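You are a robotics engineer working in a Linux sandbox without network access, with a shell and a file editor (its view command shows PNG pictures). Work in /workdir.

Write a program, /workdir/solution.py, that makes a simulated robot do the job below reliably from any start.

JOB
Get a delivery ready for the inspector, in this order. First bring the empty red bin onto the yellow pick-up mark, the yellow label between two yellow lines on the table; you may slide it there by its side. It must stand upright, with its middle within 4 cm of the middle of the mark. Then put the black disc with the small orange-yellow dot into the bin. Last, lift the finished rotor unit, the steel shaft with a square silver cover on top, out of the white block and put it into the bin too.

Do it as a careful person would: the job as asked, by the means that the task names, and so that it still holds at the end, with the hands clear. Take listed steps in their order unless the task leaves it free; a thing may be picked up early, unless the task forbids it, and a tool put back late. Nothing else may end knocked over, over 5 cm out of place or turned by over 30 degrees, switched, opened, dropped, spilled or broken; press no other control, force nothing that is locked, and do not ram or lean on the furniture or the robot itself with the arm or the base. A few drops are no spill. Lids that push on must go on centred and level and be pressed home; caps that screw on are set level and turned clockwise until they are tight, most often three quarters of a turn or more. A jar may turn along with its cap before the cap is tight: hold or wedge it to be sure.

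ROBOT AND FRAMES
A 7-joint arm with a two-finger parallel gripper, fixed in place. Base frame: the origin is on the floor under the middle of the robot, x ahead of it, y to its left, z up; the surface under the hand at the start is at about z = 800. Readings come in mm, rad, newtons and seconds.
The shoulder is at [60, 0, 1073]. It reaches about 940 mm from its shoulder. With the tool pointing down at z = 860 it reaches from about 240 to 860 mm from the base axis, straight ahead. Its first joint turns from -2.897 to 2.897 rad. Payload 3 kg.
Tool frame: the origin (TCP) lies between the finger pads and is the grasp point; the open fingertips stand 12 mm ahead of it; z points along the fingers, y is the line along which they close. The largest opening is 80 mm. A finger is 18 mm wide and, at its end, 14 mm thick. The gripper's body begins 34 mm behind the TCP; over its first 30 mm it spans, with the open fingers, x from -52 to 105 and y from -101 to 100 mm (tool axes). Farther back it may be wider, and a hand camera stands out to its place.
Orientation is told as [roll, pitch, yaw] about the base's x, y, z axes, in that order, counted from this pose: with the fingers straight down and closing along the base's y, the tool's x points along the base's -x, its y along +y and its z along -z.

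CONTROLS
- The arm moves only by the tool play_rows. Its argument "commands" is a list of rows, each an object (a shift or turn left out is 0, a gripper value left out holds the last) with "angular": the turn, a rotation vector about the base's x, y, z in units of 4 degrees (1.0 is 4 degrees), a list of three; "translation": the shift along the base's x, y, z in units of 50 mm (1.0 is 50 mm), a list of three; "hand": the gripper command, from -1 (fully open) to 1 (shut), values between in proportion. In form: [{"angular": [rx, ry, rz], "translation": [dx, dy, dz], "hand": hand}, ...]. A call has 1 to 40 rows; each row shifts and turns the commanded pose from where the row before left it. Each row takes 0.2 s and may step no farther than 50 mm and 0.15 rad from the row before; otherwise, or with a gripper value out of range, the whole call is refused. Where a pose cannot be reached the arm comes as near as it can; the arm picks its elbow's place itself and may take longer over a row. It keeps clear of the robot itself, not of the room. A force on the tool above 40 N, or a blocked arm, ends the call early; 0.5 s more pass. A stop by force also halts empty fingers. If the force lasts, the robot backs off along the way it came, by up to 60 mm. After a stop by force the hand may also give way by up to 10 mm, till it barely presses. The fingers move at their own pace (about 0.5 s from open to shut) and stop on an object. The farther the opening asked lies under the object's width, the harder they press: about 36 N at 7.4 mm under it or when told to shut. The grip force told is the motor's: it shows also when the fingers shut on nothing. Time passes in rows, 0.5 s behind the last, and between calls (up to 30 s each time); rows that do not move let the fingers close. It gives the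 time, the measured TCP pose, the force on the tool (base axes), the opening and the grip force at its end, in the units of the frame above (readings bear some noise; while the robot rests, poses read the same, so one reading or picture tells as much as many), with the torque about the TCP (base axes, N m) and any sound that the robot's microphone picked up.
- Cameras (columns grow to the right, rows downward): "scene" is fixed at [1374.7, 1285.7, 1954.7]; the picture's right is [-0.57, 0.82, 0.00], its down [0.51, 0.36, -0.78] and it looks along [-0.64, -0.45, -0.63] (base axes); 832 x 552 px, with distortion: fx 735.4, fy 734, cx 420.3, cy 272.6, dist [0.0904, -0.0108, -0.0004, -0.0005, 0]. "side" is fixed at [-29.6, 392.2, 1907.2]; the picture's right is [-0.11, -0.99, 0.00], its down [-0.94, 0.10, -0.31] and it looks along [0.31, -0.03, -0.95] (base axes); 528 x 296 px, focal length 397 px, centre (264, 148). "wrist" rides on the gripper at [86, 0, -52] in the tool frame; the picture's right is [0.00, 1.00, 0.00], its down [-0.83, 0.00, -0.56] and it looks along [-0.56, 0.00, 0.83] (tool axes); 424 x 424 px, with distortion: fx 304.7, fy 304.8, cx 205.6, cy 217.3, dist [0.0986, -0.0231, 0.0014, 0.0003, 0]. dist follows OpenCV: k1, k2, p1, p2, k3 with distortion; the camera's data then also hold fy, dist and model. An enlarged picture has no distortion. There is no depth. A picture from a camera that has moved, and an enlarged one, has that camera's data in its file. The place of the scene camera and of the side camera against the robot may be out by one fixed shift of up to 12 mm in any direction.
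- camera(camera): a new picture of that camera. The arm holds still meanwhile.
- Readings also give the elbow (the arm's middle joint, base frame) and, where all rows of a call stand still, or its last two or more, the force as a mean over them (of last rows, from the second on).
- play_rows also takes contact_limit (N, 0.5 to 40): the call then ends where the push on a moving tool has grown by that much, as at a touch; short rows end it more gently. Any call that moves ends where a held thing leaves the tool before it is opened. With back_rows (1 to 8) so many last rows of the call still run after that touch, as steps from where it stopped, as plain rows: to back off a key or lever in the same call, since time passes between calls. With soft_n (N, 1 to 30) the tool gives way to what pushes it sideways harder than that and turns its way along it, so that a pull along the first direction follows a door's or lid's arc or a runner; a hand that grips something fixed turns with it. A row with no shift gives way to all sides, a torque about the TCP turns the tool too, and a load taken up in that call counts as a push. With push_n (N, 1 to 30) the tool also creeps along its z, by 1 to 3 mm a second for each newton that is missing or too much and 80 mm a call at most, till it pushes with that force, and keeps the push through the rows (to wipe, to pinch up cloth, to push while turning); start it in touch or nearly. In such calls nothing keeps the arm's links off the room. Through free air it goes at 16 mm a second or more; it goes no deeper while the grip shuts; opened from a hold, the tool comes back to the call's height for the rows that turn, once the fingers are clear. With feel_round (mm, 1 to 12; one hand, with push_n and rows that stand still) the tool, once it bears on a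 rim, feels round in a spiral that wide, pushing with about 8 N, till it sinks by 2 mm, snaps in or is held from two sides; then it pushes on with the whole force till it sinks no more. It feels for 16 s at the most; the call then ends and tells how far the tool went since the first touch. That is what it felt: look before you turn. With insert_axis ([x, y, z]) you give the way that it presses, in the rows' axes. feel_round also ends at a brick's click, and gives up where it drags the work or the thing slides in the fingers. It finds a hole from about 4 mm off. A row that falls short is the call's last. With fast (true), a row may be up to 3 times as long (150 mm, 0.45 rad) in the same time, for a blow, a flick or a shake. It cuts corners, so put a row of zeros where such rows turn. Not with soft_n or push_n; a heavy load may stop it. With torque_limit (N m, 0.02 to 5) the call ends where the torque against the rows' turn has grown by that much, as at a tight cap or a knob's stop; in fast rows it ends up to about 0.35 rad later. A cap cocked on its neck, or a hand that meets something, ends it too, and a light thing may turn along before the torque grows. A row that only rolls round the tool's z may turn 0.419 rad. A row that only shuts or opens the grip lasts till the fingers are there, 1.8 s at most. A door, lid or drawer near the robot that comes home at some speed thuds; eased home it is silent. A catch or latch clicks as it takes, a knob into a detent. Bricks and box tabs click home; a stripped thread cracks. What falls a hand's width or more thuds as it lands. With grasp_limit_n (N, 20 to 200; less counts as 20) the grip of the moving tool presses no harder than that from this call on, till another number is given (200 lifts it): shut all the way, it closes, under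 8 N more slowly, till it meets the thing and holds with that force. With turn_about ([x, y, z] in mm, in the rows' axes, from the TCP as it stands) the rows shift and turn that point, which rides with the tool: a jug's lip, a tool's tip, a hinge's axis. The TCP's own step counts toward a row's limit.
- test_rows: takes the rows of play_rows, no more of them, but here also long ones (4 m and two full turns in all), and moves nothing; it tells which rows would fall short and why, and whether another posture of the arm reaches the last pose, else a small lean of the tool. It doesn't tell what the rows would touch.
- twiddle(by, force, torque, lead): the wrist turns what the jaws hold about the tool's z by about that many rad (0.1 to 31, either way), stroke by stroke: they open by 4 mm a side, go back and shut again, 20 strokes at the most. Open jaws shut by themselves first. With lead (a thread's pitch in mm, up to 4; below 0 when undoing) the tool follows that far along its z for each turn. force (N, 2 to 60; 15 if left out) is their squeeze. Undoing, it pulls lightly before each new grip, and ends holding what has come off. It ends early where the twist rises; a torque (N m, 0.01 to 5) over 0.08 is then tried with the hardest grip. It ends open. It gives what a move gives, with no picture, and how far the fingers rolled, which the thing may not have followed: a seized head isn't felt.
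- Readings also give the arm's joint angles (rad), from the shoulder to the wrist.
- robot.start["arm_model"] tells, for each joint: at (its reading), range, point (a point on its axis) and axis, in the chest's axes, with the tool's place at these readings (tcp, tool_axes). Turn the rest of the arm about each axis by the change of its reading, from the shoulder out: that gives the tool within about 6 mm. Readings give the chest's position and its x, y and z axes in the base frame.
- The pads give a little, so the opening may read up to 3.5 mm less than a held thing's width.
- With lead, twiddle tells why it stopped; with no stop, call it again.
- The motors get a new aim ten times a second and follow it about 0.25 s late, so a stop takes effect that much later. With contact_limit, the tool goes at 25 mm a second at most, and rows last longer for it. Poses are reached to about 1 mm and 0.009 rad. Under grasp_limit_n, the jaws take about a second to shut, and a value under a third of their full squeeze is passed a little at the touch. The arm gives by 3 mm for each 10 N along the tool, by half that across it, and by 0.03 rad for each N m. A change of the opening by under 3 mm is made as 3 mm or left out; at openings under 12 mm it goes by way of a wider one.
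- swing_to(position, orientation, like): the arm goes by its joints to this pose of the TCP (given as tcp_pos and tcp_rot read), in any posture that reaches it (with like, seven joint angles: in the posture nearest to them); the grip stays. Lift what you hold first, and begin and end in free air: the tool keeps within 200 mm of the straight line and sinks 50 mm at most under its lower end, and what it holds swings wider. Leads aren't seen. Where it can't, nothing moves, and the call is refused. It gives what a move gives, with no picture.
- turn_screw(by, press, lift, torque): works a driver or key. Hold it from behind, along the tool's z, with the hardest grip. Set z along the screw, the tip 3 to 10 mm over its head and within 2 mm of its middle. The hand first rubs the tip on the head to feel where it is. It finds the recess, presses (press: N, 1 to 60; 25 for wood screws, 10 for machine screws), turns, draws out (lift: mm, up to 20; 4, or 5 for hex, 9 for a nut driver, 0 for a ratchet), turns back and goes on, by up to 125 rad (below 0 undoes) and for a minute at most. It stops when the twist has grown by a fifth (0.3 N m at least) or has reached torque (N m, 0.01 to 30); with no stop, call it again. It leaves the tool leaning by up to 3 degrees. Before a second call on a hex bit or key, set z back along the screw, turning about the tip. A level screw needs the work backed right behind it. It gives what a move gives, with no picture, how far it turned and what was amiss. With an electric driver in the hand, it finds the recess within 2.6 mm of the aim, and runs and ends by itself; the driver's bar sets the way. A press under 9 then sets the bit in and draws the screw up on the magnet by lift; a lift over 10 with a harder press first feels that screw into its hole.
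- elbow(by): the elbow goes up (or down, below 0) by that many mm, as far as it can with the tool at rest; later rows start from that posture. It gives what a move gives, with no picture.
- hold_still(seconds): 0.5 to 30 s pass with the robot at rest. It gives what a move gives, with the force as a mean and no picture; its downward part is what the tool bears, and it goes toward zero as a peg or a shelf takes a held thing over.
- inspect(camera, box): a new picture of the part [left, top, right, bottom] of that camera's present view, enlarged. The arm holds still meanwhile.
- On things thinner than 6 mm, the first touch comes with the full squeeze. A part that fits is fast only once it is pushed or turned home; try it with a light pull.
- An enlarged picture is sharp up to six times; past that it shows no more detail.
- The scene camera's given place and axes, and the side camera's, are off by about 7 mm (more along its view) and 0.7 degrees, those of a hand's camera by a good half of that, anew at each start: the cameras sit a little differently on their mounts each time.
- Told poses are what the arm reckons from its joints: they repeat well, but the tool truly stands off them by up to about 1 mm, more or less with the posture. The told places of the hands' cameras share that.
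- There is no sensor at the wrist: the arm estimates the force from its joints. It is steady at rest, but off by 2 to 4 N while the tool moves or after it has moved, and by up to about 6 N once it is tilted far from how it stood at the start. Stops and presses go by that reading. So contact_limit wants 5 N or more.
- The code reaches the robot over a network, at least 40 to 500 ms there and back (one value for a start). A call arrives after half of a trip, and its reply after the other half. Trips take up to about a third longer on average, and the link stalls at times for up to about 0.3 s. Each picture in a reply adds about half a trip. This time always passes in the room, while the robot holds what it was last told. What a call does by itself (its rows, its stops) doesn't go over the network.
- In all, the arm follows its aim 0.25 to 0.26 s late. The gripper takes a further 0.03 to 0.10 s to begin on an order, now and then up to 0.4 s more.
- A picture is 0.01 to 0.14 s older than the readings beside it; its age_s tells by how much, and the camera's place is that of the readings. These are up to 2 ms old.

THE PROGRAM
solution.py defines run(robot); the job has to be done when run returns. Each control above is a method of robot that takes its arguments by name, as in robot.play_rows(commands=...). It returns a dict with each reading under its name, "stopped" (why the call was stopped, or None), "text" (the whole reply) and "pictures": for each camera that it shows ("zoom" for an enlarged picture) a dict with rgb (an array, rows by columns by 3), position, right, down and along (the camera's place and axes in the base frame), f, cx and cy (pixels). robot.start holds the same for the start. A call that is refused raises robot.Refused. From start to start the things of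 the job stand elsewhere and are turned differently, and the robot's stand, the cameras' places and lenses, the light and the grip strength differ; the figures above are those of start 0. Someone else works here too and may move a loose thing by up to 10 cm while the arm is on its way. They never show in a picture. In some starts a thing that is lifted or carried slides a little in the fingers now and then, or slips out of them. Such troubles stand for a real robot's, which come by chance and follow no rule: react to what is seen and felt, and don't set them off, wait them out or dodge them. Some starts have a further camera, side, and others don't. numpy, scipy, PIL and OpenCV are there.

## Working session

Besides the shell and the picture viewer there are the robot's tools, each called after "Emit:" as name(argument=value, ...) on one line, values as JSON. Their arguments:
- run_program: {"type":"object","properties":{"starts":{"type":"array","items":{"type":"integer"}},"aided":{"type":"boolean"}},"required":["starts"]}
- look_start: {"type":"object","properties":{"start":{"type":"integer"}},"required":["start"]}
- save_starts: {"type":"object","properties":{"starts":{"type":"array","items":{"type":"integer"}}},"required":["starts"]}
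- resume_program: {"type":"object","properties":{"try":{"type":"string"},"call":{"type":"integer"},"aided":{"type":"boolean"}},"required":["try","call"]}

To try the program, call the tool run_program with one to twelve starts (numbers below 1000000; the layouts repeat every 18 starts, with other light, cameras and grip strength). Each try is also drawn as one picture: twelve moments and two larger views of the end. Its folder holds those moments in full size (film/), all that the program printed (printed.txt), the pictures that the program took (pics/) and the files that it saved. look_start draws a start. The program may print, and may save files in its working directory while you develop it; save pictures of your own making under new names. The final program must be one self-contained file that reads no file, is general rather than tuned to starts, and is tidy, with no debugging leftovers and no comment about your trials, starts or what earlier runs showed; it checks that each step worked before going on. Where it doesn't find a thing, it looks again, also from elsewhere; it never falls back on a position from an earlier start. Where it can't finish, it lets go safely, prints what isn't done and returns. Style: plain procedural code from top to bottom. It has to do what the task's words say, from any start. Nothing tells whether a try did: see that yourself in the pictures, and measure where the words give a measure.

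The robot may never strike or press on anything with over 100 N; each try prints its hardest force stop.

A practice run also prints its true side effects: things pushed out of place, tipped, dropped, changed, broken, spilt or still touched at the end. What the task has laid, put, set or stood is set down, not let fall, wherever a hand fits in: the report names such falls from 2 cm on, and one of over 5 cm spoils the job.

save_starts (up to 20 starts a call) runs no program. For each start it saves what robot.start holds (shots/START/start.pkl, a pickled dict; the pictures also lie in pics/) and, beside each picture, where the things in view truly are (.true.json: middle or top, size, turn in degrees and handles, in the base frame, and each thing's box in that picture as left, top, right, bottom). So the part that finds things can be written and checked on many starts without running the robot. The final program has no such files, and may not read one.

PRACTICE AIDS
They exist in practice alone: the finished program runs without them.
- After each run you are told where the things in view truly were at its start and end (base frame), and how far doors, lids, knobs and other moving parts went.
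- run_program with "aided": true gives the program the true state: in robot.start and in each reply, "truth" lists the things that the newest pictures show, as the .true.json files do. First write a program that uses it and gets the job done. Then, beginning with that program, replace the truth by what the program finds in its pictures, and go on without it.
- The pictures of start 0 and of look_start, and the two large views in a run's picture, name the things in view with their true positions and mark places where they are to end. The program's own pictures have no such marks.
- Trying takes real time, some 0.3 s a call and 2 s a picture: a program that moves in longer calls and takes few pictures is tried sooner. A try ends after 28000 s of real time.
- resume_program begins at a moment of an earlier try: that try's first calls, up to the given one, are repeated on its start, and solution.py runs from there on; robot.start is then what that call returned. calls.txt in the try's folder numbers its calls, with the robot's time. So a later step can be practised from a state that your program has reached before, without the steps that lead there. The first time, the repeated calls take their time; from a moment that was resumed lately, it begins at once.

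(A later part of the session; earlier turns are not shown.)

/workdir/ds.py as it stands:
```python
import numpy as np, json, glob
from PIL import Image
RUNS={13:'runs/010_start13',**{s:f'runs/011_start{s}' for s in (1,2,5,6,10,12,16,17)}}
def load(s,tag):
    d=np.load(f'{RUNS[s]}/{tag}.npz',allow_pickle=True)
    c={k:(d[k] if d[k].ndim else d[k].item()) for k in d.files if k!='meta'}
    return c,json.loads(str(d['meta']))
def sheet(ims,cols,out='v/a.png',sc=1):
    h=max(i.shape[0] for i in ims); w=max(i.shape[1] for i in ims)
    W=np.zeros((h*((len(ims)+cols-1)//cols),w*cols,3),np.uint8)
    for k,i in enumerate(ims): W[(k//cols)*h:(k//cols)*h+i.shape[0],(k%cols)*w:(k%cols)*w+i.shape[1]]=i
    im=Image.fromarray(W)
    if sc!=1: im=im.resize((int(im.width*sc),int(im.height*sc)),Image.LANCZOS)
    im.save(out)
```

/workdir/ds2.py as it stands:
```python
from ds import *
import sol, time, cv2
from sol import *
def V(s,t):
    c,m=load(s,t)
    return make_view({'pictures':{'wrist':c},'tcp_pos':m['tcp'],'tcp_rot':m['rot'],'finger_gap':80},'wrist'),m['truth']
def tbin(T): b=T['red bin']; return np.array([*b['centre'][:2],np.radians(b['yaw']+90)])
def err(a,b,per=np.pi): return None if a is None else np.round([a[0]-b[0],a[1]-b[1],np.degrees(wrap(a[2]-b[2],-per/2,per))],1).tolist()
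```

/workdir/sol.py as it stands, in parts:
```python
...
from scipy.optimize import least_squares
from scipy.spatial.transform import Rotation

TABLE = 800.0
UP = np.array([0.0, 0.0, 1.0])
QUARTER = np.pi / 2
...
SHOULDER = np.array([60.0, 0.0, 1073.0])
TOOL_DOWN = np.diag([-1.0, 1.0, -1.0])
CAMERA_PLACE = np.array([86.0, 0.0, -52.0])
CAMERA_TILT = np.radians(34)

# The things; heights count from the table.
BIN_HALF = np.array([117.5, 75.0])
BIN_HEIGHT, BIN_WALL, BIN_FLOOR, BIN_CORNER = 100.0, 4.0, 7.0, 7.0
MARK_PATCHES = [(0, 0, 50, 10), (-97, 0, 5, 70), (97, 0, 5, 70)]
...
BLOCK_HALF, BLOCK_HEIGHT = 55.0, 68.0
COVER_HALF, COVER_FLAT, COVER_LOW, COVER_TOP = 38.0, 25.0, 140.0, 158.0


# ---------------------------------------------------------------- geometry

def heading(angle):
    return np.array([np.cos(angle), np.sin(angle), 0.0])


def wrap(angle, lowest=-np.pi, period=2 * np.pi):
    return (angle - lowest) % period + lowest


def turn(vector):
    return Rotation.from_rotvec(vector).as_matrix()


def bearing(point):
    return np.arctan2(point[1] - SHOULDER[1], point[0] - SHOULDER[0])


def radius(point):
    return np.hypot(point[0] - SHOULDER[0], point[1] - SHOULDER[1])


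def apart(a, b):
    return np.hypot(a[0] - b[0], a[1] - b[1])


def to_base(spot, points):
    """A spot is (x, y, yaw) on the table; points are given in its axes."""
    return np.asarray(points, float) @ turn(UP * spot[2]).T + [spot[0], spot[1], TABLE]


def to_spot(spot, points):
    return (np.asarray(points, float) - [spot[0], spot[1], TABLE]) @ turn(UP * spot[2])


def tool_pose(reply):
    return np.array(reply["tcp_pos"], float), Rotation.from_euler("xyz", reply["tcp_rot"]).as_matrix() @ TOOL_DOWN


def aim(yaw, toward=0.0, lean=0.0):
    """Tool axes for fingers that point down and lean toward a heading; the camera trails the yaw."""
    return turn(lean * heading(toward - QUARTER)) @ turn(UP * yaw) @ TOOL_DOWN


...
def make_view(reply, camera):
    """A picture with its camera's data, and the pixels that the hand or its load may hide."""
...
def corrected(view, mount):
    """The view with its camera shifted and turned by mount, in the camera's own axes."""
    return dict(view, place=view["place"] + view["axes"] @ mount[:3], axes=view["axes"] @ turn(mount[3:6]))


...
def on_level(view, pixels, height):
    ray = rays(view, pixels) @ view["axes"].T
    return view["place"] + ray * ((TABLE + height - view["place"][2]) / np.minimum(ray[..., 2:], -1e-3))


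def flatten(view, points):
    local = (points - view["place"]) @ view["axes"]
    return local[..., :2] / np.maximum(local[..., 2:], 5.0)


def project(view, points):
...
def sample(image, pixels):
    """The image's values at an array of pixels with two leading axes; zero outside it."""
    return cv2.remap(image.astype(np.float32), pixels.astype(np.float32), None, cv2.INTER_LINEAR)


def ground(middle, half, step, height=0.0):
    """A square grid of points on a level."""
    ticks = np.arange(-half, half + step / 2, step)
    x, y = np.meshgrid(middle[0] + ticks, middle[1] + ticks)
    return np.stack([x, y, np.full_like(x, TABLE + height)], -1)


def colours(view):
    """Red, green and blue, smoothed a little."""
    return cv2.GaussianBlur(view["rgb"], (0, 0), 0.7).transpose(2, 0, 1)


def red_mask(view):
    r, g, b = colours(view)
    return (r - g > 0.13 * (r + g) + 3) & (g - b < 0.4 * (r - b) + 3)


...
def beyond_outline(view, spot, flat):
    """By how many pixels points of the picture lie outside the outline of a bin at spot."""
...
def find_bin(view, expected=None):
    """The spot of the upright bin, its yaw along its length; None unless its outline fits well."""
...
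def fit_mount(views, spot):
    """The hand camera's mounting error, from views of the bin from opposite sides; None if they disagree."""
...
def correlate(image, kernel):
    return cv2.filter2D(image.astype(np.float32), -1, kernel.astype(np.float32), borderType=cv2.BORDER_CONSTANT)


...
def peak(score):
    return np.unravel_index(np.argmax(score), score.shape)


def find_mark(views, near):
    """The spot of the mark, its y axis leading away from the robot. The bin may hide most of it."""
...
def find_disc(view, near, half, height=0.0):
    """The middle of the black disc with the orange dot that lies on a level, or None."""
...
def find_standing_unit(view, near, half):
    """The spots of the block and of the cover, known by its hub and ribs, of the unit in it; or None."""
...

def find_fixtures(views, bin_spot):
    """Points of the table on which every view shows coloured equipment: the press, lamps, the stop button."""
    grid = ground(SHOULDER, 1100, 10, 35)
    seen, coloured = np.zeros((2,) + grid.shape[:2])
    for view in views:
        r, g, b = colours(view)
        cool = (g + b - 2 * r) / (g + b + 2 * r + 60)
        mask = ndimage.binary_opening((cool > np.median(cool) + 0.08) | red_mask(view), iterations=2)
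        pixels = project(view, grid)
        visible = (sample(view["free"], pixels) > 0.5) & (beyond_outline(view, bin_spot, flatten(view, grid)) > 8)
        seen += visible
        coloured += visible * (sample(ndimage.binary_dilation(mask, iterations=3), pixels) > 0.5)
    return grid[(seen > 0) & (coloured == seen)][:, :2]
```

View /workdir/v/a.png

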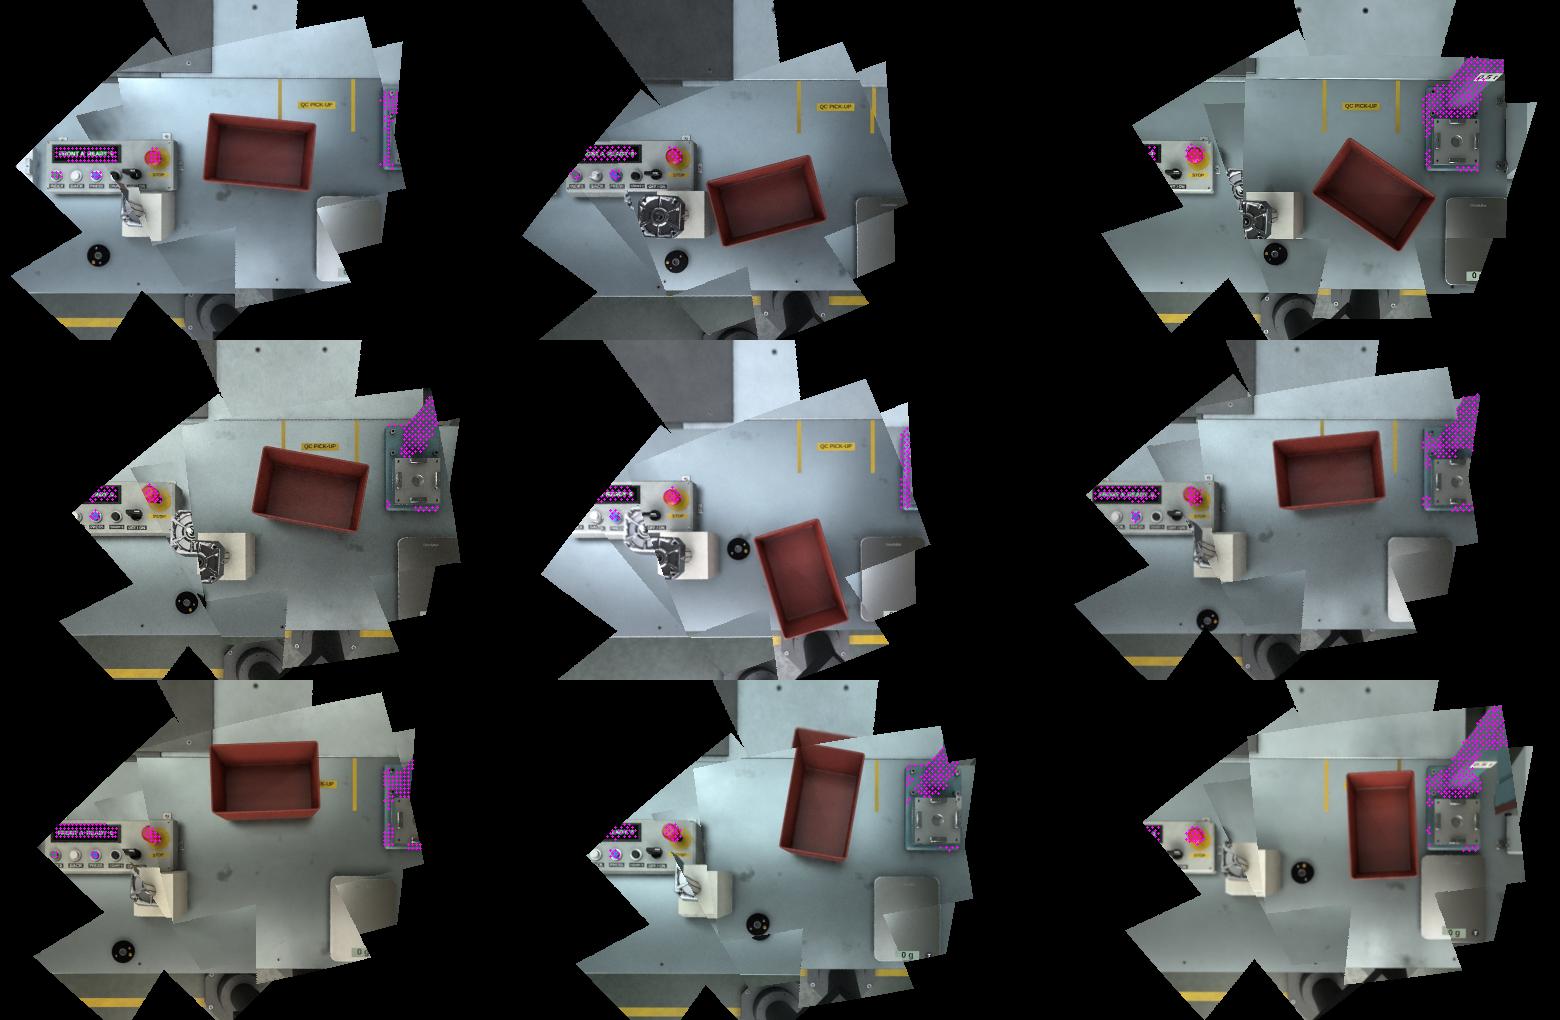

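```bash
cd /workdir && python - <<'EOF'
s=open('src/d_things.py').read()
a=s.index("def find_fixtures")
s=s[:a]+'''def find_fixtures(views, bin_spot):
    """Points of the table on which every view shows coloured equipment, with room round a red stop button."""
    grid = ground(SHOULDER, 1100, 10, 35)
    seen, cool, red = np.zeros((3,) + grid.shape[:2])
    for view in views:
        r, g, b = colours(view)
        tint = (g + b - 2 * r) / (g + b + 2 * r + 30)
        pixels = project(view, grid)
        visible = (sample(view["free"], pixels) > 0.5) & (beyond_outline(view, bin_spot, flatten(view, grid)) > 8)
        seen += visible
        for votes, mask in ((cool, tint > np.median(tint) + 0.065), (red, red_mask(view))):
            mask = ndimage.binary_dilation(ndimage.binary_opening(mask, iterations=2), iterations=3)
            votes += visible * (sample(mask, pixels) > 0.5)
    button = ndimage.binary_dilation((seen > 1) & (red == seen), np.ones((7, 7)))
    return grid[button | (seen > 0) & (cool == seen)][:, :2]


'''
open('src/d_things.py','w').write(s)
s=open('src/a_base.py').read()
s=s.replace('''from scipy.spatial.transform import Rotation
''','''from scipy.spatial import cKDTree
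from scipy.spatial.transform import Rotation
''').replace('''CAMERA_TILT = np.radians(34)
''','''CAMERA_TILT = np.radians(34)
WRIST_LENGTH, WRIST_OFFSET, ARM_LENGTH = 207.0, 88.0, 712.0
YAW_RANGE = (-2.07, 3.65)
TRAVEL_HEIGHT = 215.0
''').replace('''

# ---------------------------------------------------------------- geometry
''','''

class Trouble(Exception):
    """A step did not go as planned."""


# ---------------------------------------------------------------- geometry
''')
open('src/a_base.py','w').write(s)
EOF
cat > src/e_motion.py <<'EOF'
# ---------------------------------------------------------------- room for the hand

def overreach(place, axes):
    """By how much a tool pose lies beyond the arm's reach; below zero if within it."""
    wrist = place - WRIST_LENGTH * axes[:, 2] - SHOULDER
    along = wrist @ axes[:, 2]
    return np.hypot(along, np.linalg.norm(wrist - along * axes[:, 2]) - WRIST_OFFSET) - ARM_LENGTH


def within_reach(place, axes):
    return place - heading(bearing(place)) * max(0.0, 1.1 * overreach(place, axes) + 4)


def wrist_yaw(yaw, place):
    """The yaw as the last joint has to make it, counted from the arm's bearing."""
    return wrap(yaw - bearing(place), np.mean(YAW_RANGE) - np.pi)


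def hand_points(opening):
    """Points on the fingers, the gripper's body, its camera and the wrist, in the tool frame."""
    def sheet(profile, half_width):
        line = np.concatenate([np.linspace(a, b, 2 + int(apart(a, b) / 12)) for a, b in zip(profile, profile[1:])])
        return [(x, y, z) for x, z in line for y in np.linspace(-half_width, half_width, 2 + int(half_width / 10))]

    fingers = [(x, side * (opening / 2 + y), z) for x in (-9, 9) for side in (-1, 1)
               for y, z in ((0, 12), (14, 12), (17, 0), (21, -12), (27, -30))]
    wrist = [(50 * np.cos(a), 50 * np.sin(a), z) for a in np.arange(12) * np.pi / 6 for z in (-120, -160, -200)]
    return np.array(fingers + wrist + sheet([(-25, -105), (-17, -34), (17, -34), (25, -105)], 101)
                    + sheet([(-30, -46), (-52, -46), (-52, -82)], 25) + sheet([(27, -90), (80, -70)], 15)
                    + sheet([(75, -61), (96, -46), (110, -68)], 22), float)


def bin_walls(spot):
    """Obstacles are upright boxes: (spot, half length, half width, height)."""
    (a, b), wall = BIN_HALF - BIN_WALL / 2, BIN_WALL / 2
    return [((*to_base(spot, [x, y, 0])[:2], spot[2]), u + wall, v + wall, BIN_HEIGHT)
            for x, y, u, v in ((a, 0, 0, b), (-a, 0, 0, b), (0, b, a, 0), (0, -b, a, 0))]


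def clearance(job, points, boxes=()):
    """The least distance of each set of points from the fixtures, the block, the unit in it and the boxes."""
    boxes = list(boxes) + [(job["block"], BLOCK_HALF, BLOCK_HALF, BLOCK_HEIGHT)]
    if job["cover"] is not None:
        boxes.append((job["cover"], COVER_HALF, COVER_HALF, COVER_TOP + 8))
    least = job["fixtures"].query(points[..., :2], distance_upper_bound=100)[0] - 5
    for spot, a, b, height in boxes:
        local = to_spot(spot, points)
        outside = np.stack([np.abs(local[..., 0]) - a, np.abs(local[..., 1]) - b, local[..., 2] - height], -1)
        least = np.minimum(least, np.linalg.norm(np.maximum(outside, 0), axis=-1) + np.minimum(outside.max(-1), 0))
    return least.min(-1)


# ---------------------------------------------------------------- moving

def here(job):
    return tool_pose(job["now"])


def tilt_and_yaw(axes):
    normal = np.cross(-UP, axes[:, 2])
    sine = np.linalg.norm(normal)
    tilt = normal / max(sine, 1e-9) * np.arctan2(sine, -axes[2, 2])
    level = turn(-tilt) @ axes @ TOOL_DOWN
    return tilt, np.arctan2(level[1, 0], level[0, 0])


def way(start, goal, speed):
    """One pose a row from start to goal, at speed mm/s: round the shoulder, the wrist kept within its range."""
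    ends = []
    for place, axes in (start, goal):
        tilt, yaw = tilt_and_yaw(axes)
        ends.append(np.array([bearing(place), radius(place), place[2], wrist_yaw(yaw, place), *tilt]))
    change = ends[1] - ends[0]
    length = np.linalg.norm([change[0] * max(ends[0][1], ends[1][1]), change[1], change[2]])
    angle = abs(change[0] + change[3]) + np.linalg.norm(change[4:])
    count = max(1, int(np.ceil(max(length / (0.2 * speed), angle / min(0.13, speed / 1000 + 0.01)))))
    states = ends[0] + np.arange(1, count + 1)[:, None] / count * change
    return [(SHOULDER * [1, 1, 0] + s[1] * heading(s[0]) + UP * s[2], turn(s[4:]) @ aim(s[0] + s[3])) for s in states]


def follow(job, poses, opening=None, feel=None):
    """Play the poses. False if a touch of feel newtons ended them; Trouble if something else did."""
    rows, (place, axes) = [], here(job)
    for next_place, next_axes in poses:
        rows.append({"translation": ((next_place - place) / 50).tolist(),
                     "angular": (Rotation.from_matrix(next_axes @ axes.T).as_rotvec() / np.radians(4)).tolist()})
        place, axes = next_place, next_axes
    if opening is not None:
        rows[0]["hand"] = 1 - opening / 40
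    for first in range(0, len(rows), 40):
        job["now"] = job["robot"].play_rows(commands=rows[first:first + 40], **({"contact_limit": feel} if feel else {}))
        if job["load"] and job["now"]["finger_gap"] < job["least_gap"]:
            lost, job["load"] = job["load"], None
            raise Trouble(f"the {lost} slipped out of the fingers")
        if job["now"]["stopped"] and feel:
            return False
        if job["now"]["stopped"]:
            raise Trouble(f"the arm was stopped: {job['now']['stopped']}")
    return True


def move(job, place, axes=None, speed=200, opening=None, feel=None):
    start = here(job)
    return follow(job, way(start, (place, start[1] if axes is None else axes), speed), opening, feel)


def at_height(place, height):
    return np.array([place[0], place[1], TABLE + height])


def rise(job, height=TRAVEL_HEIGHT):
    """Straight up, slowly while the hand may be between walls."""
    for level, speed in ((min(height, BIN_HEIGHT + 25), 60), (height, 200)):
        place, axes = here(job)
        if place[2] < TABLE + level - 3:
            move(job, within_reach(at_height(place, level), axes), speed=speed)


def travel(job, place, axes, opening=None, speed=200):
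    """Over everything on the table to a pose, or to as near it as the arm reaches."""
    rise(job)
    move(job, within_reach(place, axes), axes, speed, opening)


def grasp(job, name, least_gap, most_gap):
    """Shut the fingers; True if they hold something as wide as expected."""
    job["now"] = job["robot"].play_rows(commands=[{"hand": 1}])
    held = least_gap <= job["now"]["finger_gap"] <= most_gap and not job["now"]["stopped"]
    job["load"], job["least_gap"] = name if held else None, 0.6 * least_gap
    return held


def release(job, opening):
    """Open the fingers by degrees, so that the load settles gently."""
    gap, job["load"] = job["now"]["finger_gap"], None
    widths = np.linspace(min(gap + 4, opening), opening, 1 + int(max(opening - gap, 0) / 6))
    job["now"] = job["robot"].play_rows(commands=[{"hand": 1 - width / 40} for width in widths])


EOF
cat > src/f_look.py <<'EOF'
# ---------------------------------------------------------------- looking round

def look(job):
    reply = job["robot"].camera(camera="wrist")
    view = make_view(reply, "wrist")
    if job["load"] == "unit":
        place, axes = tool_pose(reply)
        hidden = np.zeros(view["free"].shape, np.uint8)
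        for half, (first, last) in ((COVER_HALF + 8, (-22, 26)), (27, (-150, 0))):
            corners = [(x, y, UNIT_GRIP + z) for x in (-half, half) for y in (first, last) for z in (-half, half)]
            pixels = project(view, place + np.array(corners) @ axes.T)
            cv2.fillConvexPoly(hidden, cv2.convexHull(pixels.astype(np.int32)), 1)
        view["free"] &= hidden == 0
    return corrected(view, job["mount"])


def look_from(job, angle, distance, height, wrist, slant):
    """A view from that bearing, distance and height; it looks off the vertical by slant, toward the fingers."""
    axes = aim(angle + wrist, angle + wrist, slant - CAMERA_TILT)
    camera = at_height(SHOULDER + distance * heading(angle), height)
    travel(job, camera - axes @ CAMERA_PLACE, axes, opening=80)
    return look(job)


def look_at_bin(job, side=0):
    """A view of the whole bin: from the robot's side of it, or for a side of 1 or -1 from the right or left."""
    angle, distance = bearing(job["bin"]), radius(job["bin"])
    if side:
        return look_from(job, angle, np.clip(distance - 60, 430, 600), 470, side * QUARTER, 0.1)
    near = np.clip(distance - 210, 260, 590)
    return look_from(job, angle, near, 430, 0.0, np.clip(np.arctan2(distance - near, 380) + 0.06, 0.3, 0.7))


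def search(job, finder, name, views=(), around=None):
    """What finder gives for the first view that shows the thing: the views at hand, then new ones ever farther round."""
    for view in views:
        found = finder(view)
        if found is not None:
            return found
    around = job["ahead"] if around is None else around
    for swing in (0.0, 0.5, -0.5, 1.0, -1.0, 1.5, -1.5):
        for viewpoint in ((500, 520, QUARTER, 0.0), (350, 500, 0.0, 0.55)):
            job["views"].append(look_from(job, np.clip(around + swing, -2.2, 2.2), *viewpoint))
            found = finder(job["views"][-1])
            if found is not None:
                return found
    raise Trouble(f"the {name} is nowhere to be seen")


def middle_of(view):
    return on_level(view, view["centre"], 60)


def on_bench(point):
    return point is not None and 200 < radius(point) < 950


def bearing_of_red(reply):
    """Where the fixed cameras show the most red on the table, else where the hand is."""
    best, most = bearing(reply["tcp_pos"]), 20
    grid = ground(SHOULDER, 900, 10, 0.6 * BIN_HEIGHT)
    for camera in set(reply["pictures"]) - {"wrist"}:
        view = make_view(reply, camera)
        red = sample(red_mask(view), project(view, grid)) * (np.linalg.norm(grid - SHOULDER, axis=2) < 920)
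        amount = correlate(red, np.ones((17, 17)))
        if amount.max() > most:
            best, most = bearing(grid[peak(amount)]), amount.max()
    return best


def find_bin_again(job):
    job["bin"] = search(job, lambda view: find_bin(view, job["bin"]), "bin", [look_at_bin(job)], bearing(job["bin"]))


def survey(job):
    """Find the bin, true up the hand camera on it, then find the mark and what stands in the way."""
    job["ahead"] = angle = bearing_of_red(job["now"])
    job["views"] = [look_from(job, angle, 380, 500, 0.0, 0.52)]
    job["bin"] = search(job, find_bin, "bin", job["views"])
    for _ in range(3):
        angle, distance = bearing(job["bin"]), radius(job["bin"])
        views = [look_at_bin(job), look_from(job, angle, np.clip(distance + 20, 450, 590), 520, np.pi, 0.0)]
        spots = [find_bin(view, job["bin"]) for view in views]
        if all(spot is not None for spot in spots):
            job["bin"] = spots[1]
            fit, misfit = fit_mount(views, spots[1])
            if misfit < 0.6 and apart(*spots) < 32:
                job["mount"], job["bin"] = fit[:6], fit[7:]
                job["views"] = [corrected(view, fit) for view in job["views"] + views]
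                break
        else:
            find_bin_again(job)
    job["ahead"] = bearing(job["bin"])
    job["mark"] = search(job, lambda _: find_mark(job["views"], job["bin"]), "mark", job["views"][:1])
    job["ahead"] = bearing(job["mark"])
    job["block"], job["cover"] = search(job, lambda view: find_standing_unit(view, middle_of(view), 380), "unit",
                                        job["views"][::-1], job["ahead"] + 0.6)
    job["fixtures"] = cKDTree(find_fixtures(job["views"], job["bin"]))


EOF
cat > src/g_steps.py <<'EOF'
# ---------------------------------------------------------------- the bin

def bin_goal(job):
    """The middle of the mark, or a little short of it where the hand could not reach the bin's floor there."""
    mark = job["mark"]
    place = to_base(mark, [0, -np.clip(radius(mark) - 800, 0, 20), 0])
    return np.array([place[0], place[1], mark[2] + QUARTER])


def outward(spot):
    """The same spot of the bin, with its x axis leading away from the robot."""
    return np.array([spot[0], spot[1], wrap(spot[2], bearing(spot) - QUARTER, np.pi)])


def bin_is_placed(job):
    """On the mark; for the disc also square enough for the hand to fit in."""
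    spot, goal = outward(job["bin"]), bin_goal(job)
    if "disc" in job["done"]:
        return apart(spot, job["mark"]) < 30
    return apart(spot, job["mark"]) < 30 and abs(wrap(spot[2] - goal[2])) < 0.35 and plan_disc_drop(job) is not None


def route_spots(corners):
    """Spots of the bin, at most 20 mm and 0.1 rad apart, along straight legs."""
    legs = [np.linspace(a, b, 2 + int(max(apart(a, b) / 20, abs(a[2] - b[2]) / 0.1)))[1:]
            for a, b in zip(corners, corners[1:]) if np.abs(a - b).max() > 1e-6]
    return np.concatenate([corners[:1]] + legs)


def pinch_pose(spot, pinch, lift):
    """The tool pose that holds the bin at spot by pinch, (x, y, yaw) in its axes; it leans out where it has to."""
    place = to_base(spot, [pinch[0], pinch[1], BIN_HEIGHT - 20 + lift])
    lean = np.clip((overreach(place, aim(0.0)) + 4) / 200, 0, 0.2)
    return place, aim(spot[2] + pinch[2], bearing(place), lean)


def plan_bin_move(job, lift):
    """The pinch on a wall and the route to the mark that keep best clear of things and within the arm's range."""
    start, goal, mark = np.array(job["bin"]), bin_goal(job), job["mark"]
    a, b = BIN_HALF - BIN_WALL / 2
    pinches = [(x, 0, yaw) for x in (-a, a) for yaw in (-QUARTER, QUARTER)]
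    pinches += [(x, y, yaw) for x in (-60, 60) for y in (-b, b) for yaw in (0, np.pi)]
    ring = [(x * BIN_HALF[0], y * BIN_HALF[1], lift) for x in np.linspace(-1, 1, 13) for y in np.linspace(-1, 1, 9)
            if max(abs(x), abs(y)) == 1]
    hand = hand_points(PINCH_OPENING)[::2]
    x, y, _ = to_spot(mark, at_height(start, 0))
    stops = [(start + goal) / 2, to_base(mark, [0, y, 0]), to_base(mark, [0.6 * x, y, 0]),
             to_base(mark, [x, y / 2, 0]), to_base(mark, [-25, -25, 0])]
    best = np.inf, None, None, None
    for swing in wrap(goal[2] - start[2], 0, np.pi) - np.array([0, np.pi]):
        for stop in stops:
            for first, second in ((0, 1), (0, 0.3), (1, 1)):
                corners = np.array([start, [*stop[:2], start[2] + first * swing],
                                    [*goal[:2], start[2] + second * swing], [*goal[:2], start[2] + swing]])
                spots = route_spots(corners)
                room = clearance(job, np.array([to_base(spot, ring) for spot in spots]))
                cost = np.sum(np.maximum(35 - room, 0) ** 2) / 10 + len(spots) + 8 * first
                for pinch in pinches if cost < best[0] else ():
                    poses = [pinch_pose(spot, pinch, lift) for spot in spots[::-2][::-1]]
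                    poses.insert(0, pinch_pose(start, pinch, 0))
                    wrist = wrist_yaw(start[2] + pinch[2], poses[0][0]) + np.array([0, swing])
                    wrist[1] -= bearing(poses[-1][0]) - bearing(poses[0][0])
                    extra = 60 * (pinch[1] != 0) + 3 * np.abs(wrist - 0.8).sum()
                    extra += 4000 * (wrist.min() < YAW_RANGE[0] + 0.15 or wrist.max() > YAW_RANGE[1] - 0.15)
                    extra += sum(300 * (1 + axes[2, 2]) + 5 * max(overreach(place, axes), 0) for place, axes in poses)
                    if cost + extra < best[0]:
                        hand_room = clearance(job, np.array([place + hand @ axes.T for place, axes in poses]))
                        extra += np.sum(np.maximum(30 - hand_room, 0) ** 2) / 5
                        if cost + extra < best[0]:
                            best = cost + extra, pinch, spots, min(room.min(), hand_room.min())
    return best[1:]


def same_spot(a, b):
    return apart(a, b) < 10 and abs(wrap(a[2] - b[2], -QUARTER, np.pi)) < 0.08


def bring_bin(job):
    """Pinch a wall of the bin and take it to the mark: just clear of the table while empty, else sliding."""
    lift = 0 if job["done"] else 26
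    pinch, spots, room = plan_bin_move(job, lift)
    place, axes = pinch_pose(spots[0], pinch, 0)
    travel(job, at_height(place, TRAVEL_HEIGHT), axes, opening=PINCH_OPENING)
    seen = find_bin(look(job), job["bin"])
    if seen is None or not same_spot(seen, job["bin"]):
        raise Trouble("the bin is no longer where it was")
    move(job, at_height(place, BIN_HEIGHT + 25), axes)
    if not move(job, place, axes, speed=25, feel=8):
        raise Trouble("the fingers met something above the bin's wall")
    if not grasp(job, "bin", 1.5, 8):
        release(job, PINCH_OPENING)
        raise Trouble("the fingers missed the bin's wall")
    move(job, *pinch_pose(spots[0], pinch, lift), speed=50)
    arrived = follow(job, [pinch_pose(spot, pinch, lift) for spot in spots[1:]], feel=15 if room < 15 and lift else None)
    move(job, at_height(here(job)[0], BIN_HEIGHT - 20), speed=25, feel=8)
    release(job, PINCH_OPENING)
    if not arrived:
        raise Trouble("the bin met something on its way")


# ---------------------------------------------------------------- the disc

def fingertip_height(axes, opening):
    """How high the TCP stands when the lowest corner of the fingers touches a level."""
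    return -(hand_points(opening)[:20] @ axes[2]).min()


def plan_disc_grasp(job, disc, level):
    """The pose over the disc that leaves the open hand the most room."""
    hand, best = hand_points(80), (-np.inf, None)
    for yaw in outward(job["bin"])[2] + np.arange(24) * np.pi / 12:
        wrist = wrist_yaw(yaw, disc)
        for lean in (0, -0.12, 0.12, -0.25, 0.25) if YAW_RANGE[0] + 0.2 < wrist < YAW_RANGE[1] - 0.2 else ():
            axes = aim(yaw, yaw, lean)
            place = at_height(disc, level + 2 + fingertip_height(axes, 80))
            room = min(clearance(job, place + hand @ axes.T, bin_walls(job["bin"])), -overreach(place, axes))
            merit = min(room, 25) - 25 * abs(lean) - abs(wrist + 0.6)
            if room > 2 and merit > best[0]:
                best = merit, (place, axes)
    return best[1]


def plan_disc_drop(job):
    """The pose on the bin's floor: the gripper lengthwise in the bin, its camera outside one long wall."""
    spot, hand, best = outward(job["bin"]), hand_points(DISC_OPENING), (3, None)
    for side, lean, x in ((side, lean, x) for side in (1, -1) for lean in (0, 0.05, 0.1) for x in (-4, 0, 4, 8)):
        axes = aim(spot[2] - side * QUARTER, spot[2], lean)
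        place = to_base(spot, [x, side * 27, BIN_FLOOR + 1 + fingertip_height(axes, DISC_OPENING)])
        room = min(clearance(job, place + hand @ axes.T, bin_walls(spot)), 4 - overreach(place, axes))
        if room + side - 15 * lean > best[0]:
            best = room + side - 15 * lean, (place, axes, side)
    return best[1]


def set_down(job, place, opening, slack=25):
    """Lower the load until it rests near place and let go; False, still holding it, if it rests too high."""
    move(job, place + UP * slack, speed=25, feel=8) and move(job, place - UP * 4, speed=10, feel=6)
    if here(job)[0][2] > place[2] + slack + 3:
        return False
    release(job, opening)
    return True


def put_disc(job):
    def finder(view):
        disc = find_disc(view, middle_of(view), 400)
        return disc if on_bench(disc) else None

    disc = search(job, finder, "disc", job["views"][::-1], job["ahead"] + 0.6)
    job["views"] = []
    for _ in range(4):
        pose = plan_disc_grasp(job, disc, 0)
        if pose is None:
            raise Trouble("there is no room for the hand at the disc")
        travel(job, at_height(pose[0], TRAVEL_HEIGHT), pose[1], opening=80)
        before, disc = disc, search(job, finder, "disc", [look(job)], bearing(disc))
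        if apart(before, disc) < 12:
            break
    place, axes = plan_disc_grasp(job, disc, 0) if apart(before, disc) >= 12 else pose
    place = at_height(disc, place[2] - TABLE)
    move(job, at_height(place, TRAVEL_HEIGHT), axes)
    move(job, place + UP * 60, axes)
    if not move(job, place, axes, speed=25, feel=7) and here(job)[0][2] > place[2] + 3:
        raise Trouble("the hand met something above the disc")
    if not grasp(job, "disc", 54, 63):
        release(job, 80)
        raise Trouble("the fingers missed the disc")
    drop, drop_axes, side = plan_disc_drop(job)
    aside = heading(outward(job["bin"])[2] + side * QUARTER)
    travel(job, at_height(drop + 90 * aside, TRAVEL_HEIGHT), drop_axes)
    seen = find_bin(look(job), job["bin"])
    if seen is not None and same_spot(seen, job["bin"]):
        move(job, at_height(drop + 90 * aside, BIN_HEIGHT + 30), drop_axes)
        move(job, at_height(drop, BIN_HEIGHT + 30), drop_axes, speed=120)
        if set_down(job, drop, DISC_OPENING, 12):
            return
    travel(job, at_height(place, TRAVEL_HEIGHT), axes)
    move(job, place + UP * 60, axes)
    set_down(job, place, 80, 60)
    raise Trouble("the bin is no longer where it was")


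# ---------------------------------------------------------------- the rotor unit

def lift_unit_from_block(job):
    """Pinch the cover's edge with a level hand, draw the unit up and turn the hand down, so that it lies level."""
    out = job["mark"][2] + QUARTER
    inward = wrap(job["block"][2], out + QUARTER / 2, QUARTER)
    forward = heading(inward)
    upright, level = aim(inward - QUARTER), aim(inward - QUARTER, inward, QUARTER)
    travel(job, at_height(job["cover"], 290) - 50 * forward, upright, opening=UNIT_OPENING)
    found = find_standing_unit(look(job), job["cover"], 130)
    if found is None:
        raise Trouble("the unit is no longer where it was")
    job["block"], job["cover"] = found
    place = at_height(job["cover"], COVER_LOW + 7) - UNIT_GRIP * forward
    move(job, place - 70 * forward + UP * 120, upright)
    move(job, place - 60 * forward + UP * 60, level)
    move(job, place - 45 * forward, level, speed=120)
    arrived = move(job, place, level, speed=25, feel=8) or apart(here(job)[0], place) < 6
    if not (arrived and grasp(job, "unit", 14, 32)):
        release(job, UNIT_OPENING)
        move(job, place - 60 * forward, level, speed=50)
        raise Trouble("the fingers missed the unit's cover")
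    move(job, place + UP * 85, level, speed=40)
    job["cover"] = None
    move(job, place - 90 * forward + UP * 70, upright, speed=70)


def put_unit(job):
    lift_unit_from_block(job)
    for _ in range(3):
        spot = outward(job["bin"])
        place, axes = to_base(spot, [-58, -18, BIN_FLOOR + COVER_HALF + UNIT_GRIP]), aim(spot[2] + QUARTER)
        travel(job, at_height(place, TRAVEL_HEIGHT + 10), axes, speed=100)
        seen = find_bin(look(job), job["bin"])
        if seen is not None and same_spot(seen, job["bin"]):
            move(job, place + UP * 105, axes, speed=100)
            if set_down(job, place, UNIT_OPENING - 6, 14):
                return
        elif seen is not None:
            job["bin"] = seen
    raise Trouble("the unit does not go into the bin")


EOF
cat > src/h_job.py <<'EOF'
# ---------------------------------------------------------------- the job

def check_bin(job):
    """Look where the bin stands and what lies in it."""
    view = look_at_bin(job)
    job["bin"] = search(job, lambda v: find_bin(v, job["bin"]), "bin", [view], bearing(job["bin"]))
    disc = find_disc(view, job["bin"], 120, BIN_FLOOR)
    if disc is not None and np.all(np.abs(to_spot(job["bin"], disc)[:2]) < BIN_HALF):
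        job["done"].add("disc")


def run(robot):
    job = {"robot": robot, "now": robot.start, "mount": np.zeros(6), "load": None, "done": set()}
    survey(job)
    for attempt in range(10):
        try:
            if attempt:
                check_bin(job)
            if not bin_is_placed(job):
                bring_bin(job)
            elif "disc" not in job["done"]:
                put_disc(job)
            elif "unit" not in job["done"]:
                put_unit(job)
                job["done"].add("unit")
            else:
                print("Done.")
                return
        except Trouble as trouble:
            print(trouble)
            if job["load"]:
                return
EOF
python - <<'EOF'
s=open('/workdir/src/a_base.py').read()
s=s.replace('''140.0, 158.0
''','''140.0, 158.0

# The grips.
PINCH_OPENING, DISC_OPENING, UNIT_OPENING = 44.0, 72.0, 50.0
UNIT_GRIP = 34.0
''')
open('/workdir/src/a_base.py','w').write(s)
EOF
cat > dev.py <<'EOF'


# ---- development wrapper
_run = run
def run(robot):
    import pickle, sys, traceback, time
    log = open('log.txt', 'w'); last = {}; shots = []
    class W:
        Refused = robot.Refused; start = robot.start
        def __getattr__(s, name):
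            def call(**kw):
                r = getattr(robot, name)(**kw)
                st = [f.name for f in traceback.extract_stack()[:-1]]; st = [n for n in st[st.index('run'):] if n not in ('run', 'follow', 'move', 'call')]
                print(f"{r['clock']:.1f} {'>'.join(st)} {name if name != 'play_rows' else len(kw['commands'])} p{[round(x) for x in r['tcp_pos']]} F{r['wrist_force']} g{r['finger_gap']} {(r['stopped'] or '')[:70]} {'REACH' if 'out of reach' in r['text'] else ''} {' '.join(l for l in r['text'].splitlines() if 'ound' in l and 'round' not in l)[:80]}", file=log)
                tr = r.get('truth')
                for t in ((tr['things'] if isinstance(tr, dict) else tr) if tr else []):
                    if t['name'] in ('red bin', 'test disc', 'pressed rotor unit', 'white unit stand'):
                        k = (t['centre'], t.get('yaw'), t.get('tilt'))
                        if last.get(t['name']) != k: print('      TRUE', t['name'], *k, file=log)
                        last[t['name']] = k
                if name == 'camera': shots.append({**{k: v for k, v in r.items() if k != 'text'}, 'stack': st, 'job': {k: (v.copy() if hasattr(v, 'copy') else v) for k, v in _job().items() if k not in ('robot', 'now', 'views', 'fixtures')}})
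                log.flush(); return r
            return call
    def _job():
        f = sys._getframe()
        while f and 'job' not in f.f_locals: f = f.f_back
        return f.f_locals['job'] if f else {}
    try: _run(W())
    finally: pickle.dump(shots, open('shots.pkl', 'wb')); log.close()
EOF
cat > build.sh <<'EOF'
#!/bin/sh
cd /workdir; cat src/*.py > sol.py
if [ "$1" = final ]; then cp sol.py solution.py; else cat sol.py dev.py > solution.py; fi
EOF
./build.sh
cat > t5.py <<'EOF'
from ds2 import *
import pickle,os
# offline planning on all layouts, with the true places
for s in range(18):
    T={}
    for c in ('scene','wrist','side'):
        for x in json.load(open(f'shots/{s}/pics/000_{c}.true.json'))['things']: T[x['name']]=x
    m=T['yellow pick-up mark']; ms=np.array([*m['top'][:2],np.radians(m['yaw'])]); u=T['pressed rotor unit']['centre']
    fx=[(x,y,0) for x in range(160,320,10) for y in range(-180,50,10)]+[(x,y,0) for x in range(-450,-355,10) for y in range(-195,-100,10)]
    job=dict(mark=ms,bin=tbin(T),block=np.array([u[0],u[1],ms[2]]),cover=np.array([u[0],u[1],ms[2]]),fixtures=cKDTree(to_base(ms,fx)[:,:2]),done=set())
    t0=time.time(); pinch,spots,room=plan_bin_move(job,26); t1=time.time()
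    L=lambda p:(to_spot(ms,at_height(p,0))[:2].round().tolist(),round(np.degrees(p[2]-spots[-1][2])))
    ps=[pinch_pose(q,pinch,26) for q in spots]
    job['bin']=spots[-1]; d=plan_disc_drop(job); g=plan_disc_grasp(job,np.array(T['test disc']['centre']),0)
    st=pickle.load(open(f'shots/{s}/start.pkl','rb'))
    print(s,f'{t1-t0:.1f}s','pinch',np.round(pinch,1),len(spots),L(spots[0]),L(spots[len(spots)//2]),'room',room.round(),'lean',round(max(np.degrees(np.arccos(-a[2,2])) for _,a in ps),1),
      '| drop',to_spot(outward(job['bin']),d[0]).round(),round(np.degrees(np.arccos(-d[1][2,2]))),overreach(*d[:2]).round(),clearance(job,d[0]+hand_points(72)@d[1].T,bin_walls(job['bin'])).round(),
      '| grasp',round(np.degrees(wrist_yaw(tilt_and_yaw(g[1])[1],g[0]))),round(np.degrees(np.arccos(-g[1][2,2]))),clearance(job,g[0]+hand_points(80)@g[1].T).round(),'| red',round(bearing_of_red(st)-bearing(spots[0]),2))
EOF
python t5.py
```

```text
0 0.2s pinch [-115.5    0.     1.6] 13 ([-174.0, -136.0], 3) ([-87.0, -68.0], 3) room 32.0 lean 0.0 | drop [ 4. 27. 25.] 6 -36.0 5.0 | grasp -32 0 188.0 | red 0.06
1 0.2s pinch [-115.5    0.     1.6] 20 ([-150.0, -136.0], 84) ([-54.0, -82.0], 50) room 31.0 lean 0.0 | drop [ 4. 27. 25.] 6 -62.0 5.0 | grasp -57 0 31.0 | red -0.04
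2 0.2s pinch [115.5   0.    1.6] 24 ([-183.0, -255.0], 105) ([-64.0, -156.0], 61) room 18.0 lean 0.0 | drop [ 4. 27. 25.] 6 -13.0 5.0 | grasp -48 7 26.0 | red 0.01
3 0.2s pinch [115.5   0.   -1.6] 22 ([13.0, -392.0], 43) ([0.0, -196.0], 22) room 27.0 lean nan | drop [ 4. 27. 25.] 6 -43.0 5.0 | grasp -27 0 53.0 | red -0.15
4 0.2s pinch [-115.5    0.     1.6] 27 ([-206.0, -416.0], 75) ([-96.0, -193.0], 70) room 37.0 lean 0.0 | drop [ 4. 27. 25.] 6 -59.0 5.0 | grasp -45 0 31.0 | red -0.05
5 0.1s pinch [-115.5    0.    -1.6] 17 ([34.0, -235.0], 56) ([20.0, -149.0], 11) room 36.0 lean nan | drop [ 4. 27. 25.] 6 -13.0 5.0 | grasp -30 14 6.0 | red -0.02
6 0.1s pinch [-115.5    0.     1.6] 21 ([-22.0, -136.0], -100) ([-24.0, -75.0], -44) room 36.0 lean 0.0 | drop [ 4. 27. 25.] 6 -7.0 5.0 | grasp -45 0 30.0 | red -0.09
7 0.2s pinch [-115.5    0.     1.6] 19 ([-79.0, -345.0], 17) ([-40.0, -183.0], 17) room 45.0 lean nan | drop [ 4. 27. 25.] 6 -7.0 5.0 | grasp 59 14 25.0 | red 0.02
8 0.1s pinch [115.5   0.   -1.6] 13 ([-90.0, -214.0], -12) ([-45.0, -107.0], -12) room 45.0 lean 0.0 | drop [ 4. 27. 25.] 6 -87.0 5.0 | grasp -49 14 16.0 | red -0.02
9 0.2s pinch [115.5   0.    1.6] 18 ([-38.0, -308.0], 89) ([-11.0, -164.0], 45) room 34.0 lean 0.0 | drop [ 4. 27. 25.] 6 -13.0 5.0 | grasp -32 0 69.0 | red -0.11
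10 0.2s pinch [-115.5    0.     1.6] 19 ([-100.0, -337.0], 17) ([-50.0, -178.0], 17) room 45.0 lean nan | drop [ 4. 27. 25.] 6 -7.0 5.0 | grasp 58 14 17.0 | red 0.01
11 0.2s pinch [115.5   0.   -1.6] 24 ([-233.0, -101.0], 102) ([-85.0, -70.0], 62) room 4.0 lean 0.0 | drop [ 0. 27. 25.] 6 -3.0 5.0 | grasp -34 0 149.0 | red -0.01
12 0.1s pinch [115.5   0.   -1.6] 18 ([-76.0, -86.0], -84) ([-24.0, -46.0], -45) room 43.0 lean 0.0 | drop [ 4. 27. 25.] 6 -43.0 5.0 | grasp -38 0 58.0 | red 0.04
13 0.1s pinch [115.5   0.   -1.6] 18 ([-132.0, -18.0], -88) ([-66.0, -4.0], -44) room 45.0 lean 0.0 | drop [ 4. 27. 25.] 6 -59.0 5.0 | grasp -29 0 26.0 | red -0.03
14 0.1s pinch [115.5   0.    1.6] 19 ([3.0, -152.0], 60) ([-20.0, -20.0], 49) room 13.0 lean 7.9 | drop [ 4. 27. 25.] 6 -102.0 5.0 | grasp -41 0 29.0 | red -0.01
15 0.1s pinch [-115.5    0.     1.6] 24 ([114.0, -334.0], -12) ([0.0, -216.0], -8) room 39.0 lean 0.0 | drop [ 4. 27. 25.] 6 -28.0 5.0 | grasp -31 0 69.0 | red -0.03
16 0.0s pinch [115.5   0.   -1.6] 5 ([-43.0, -77.0], -10) ([-22.0, -49.0], -10) room 45.0 lean nan | drop [ 4. 27. 25.] 6 -7.0 5.0 | grasp -19 0 28.0 | red 0.01
17 0.2s pinch [115.5   0.    1.6] 10 ([54.0, -120.0], 3) ([0.0, -80.0], 2) room 23.0 lean 0.0 | drop [ 4. 27. 25.] 6 -28.0 5.0 | grasp 61 14 23.0 | red -0.01/workdir/t5.py:16: RuntimeWarning: invalid value encountered in arccos
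  print(s,f'{t1-t0:.1f}s','pinch',np.round(pinch,1),len(spots),L(spots[0]),L(spots[len(spots)//2]),'room',room.round(),'lean',round(max(np.degrees(np.arccos(-a[2,2])) for _,a in ps),1),
```

```bash
cd /workdir && python - <<'EOF'
s=open('src/g_steps.py').read()
s=s.replace("sum(300 * (1 + axes[2, 2]) + 5 * max(overreach(place, axes), 0) for place, axes in poses)","sum(200 * np.hypot(*axes[:2, 2]) + 5 * max(overreach(place, axes), 0) for place, axes in poses)")
s=s.replace("[x, side * 27, BIN_FLOOR + 1 + fingertip_height","[x, side * 30, BIN_FLOOR + 2 + fingertip_height").replace("15 * lean","30 * lean").replace("hand_points(DISC_OPENING), (3, None)","hand_points(DISC_OPENING), (1.5, None)")
open('src/g_steps.py','w').write(s)
EOF
./build.sh; python t5.py 2>/dev/null | cut -c1-190 | sed -n '1,3p;7p;12p;15p'
```

```text
0 0.2s pinch [-115.5    0.     1.6] 13 ([-174.0, -136.0], 3) ([-87.0, -68.0], 3) room 32.0 lean 0.0 | drop [ 4. 30. 21.] 0 -16.0 4.0 | grasp -32 0 188.0 | red 0.06
1 0.2s pinch [-115.5    0.     1.6] 20 ([-150.0, -136.0], 84) ([-54.0, -82.0], 50) room 31.0 lean 0.0 | drop [-4. 30. 21.] 0 -50.0 4.0 | grasp -57 0 31.0 | red -0.04
2 0.2s pinch [115.5   0.    1.6] 24 ([-183.0, -255.0], 105) ([-64.0, -156.0], 61) room 18.0 lean 0.0 | drop [-4. 30. 21.] 0 -1.0 4.0 | grasp -48 7 26.0 | red 0.01
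6 0.1s pinch [-115.5    0.     1.6] 21 ([-22.0, -136.0], -100) ([-24.0, -75.0], -44) room 36.0 lean 0.0 | drop [ 4. 30. 26.] 6 -7.0 7.0 | grasp -45 0 30.0 | red -0.09
11 0.2s pinch [115.5   0.   -1.6] 24 ([-233.0, -101.0], 102) ([-85.0, -70.0], 62) room 4.0 lean 0.0 | drop [  0. -30.  23.] 3 -3.0 6.0 | grasp -34 0 149.0 | red -0.01
14 0.1s pinch [115.5   0.   -1.6] 29 ([3.0, -152.0], -120) ([-17.0, -17.0], -80) room 13.0 lean 0.0 | drop [-4. 30. 21.] 0 -90.0 4.0 | grasp -41 0 29.0 | red -0.01
```

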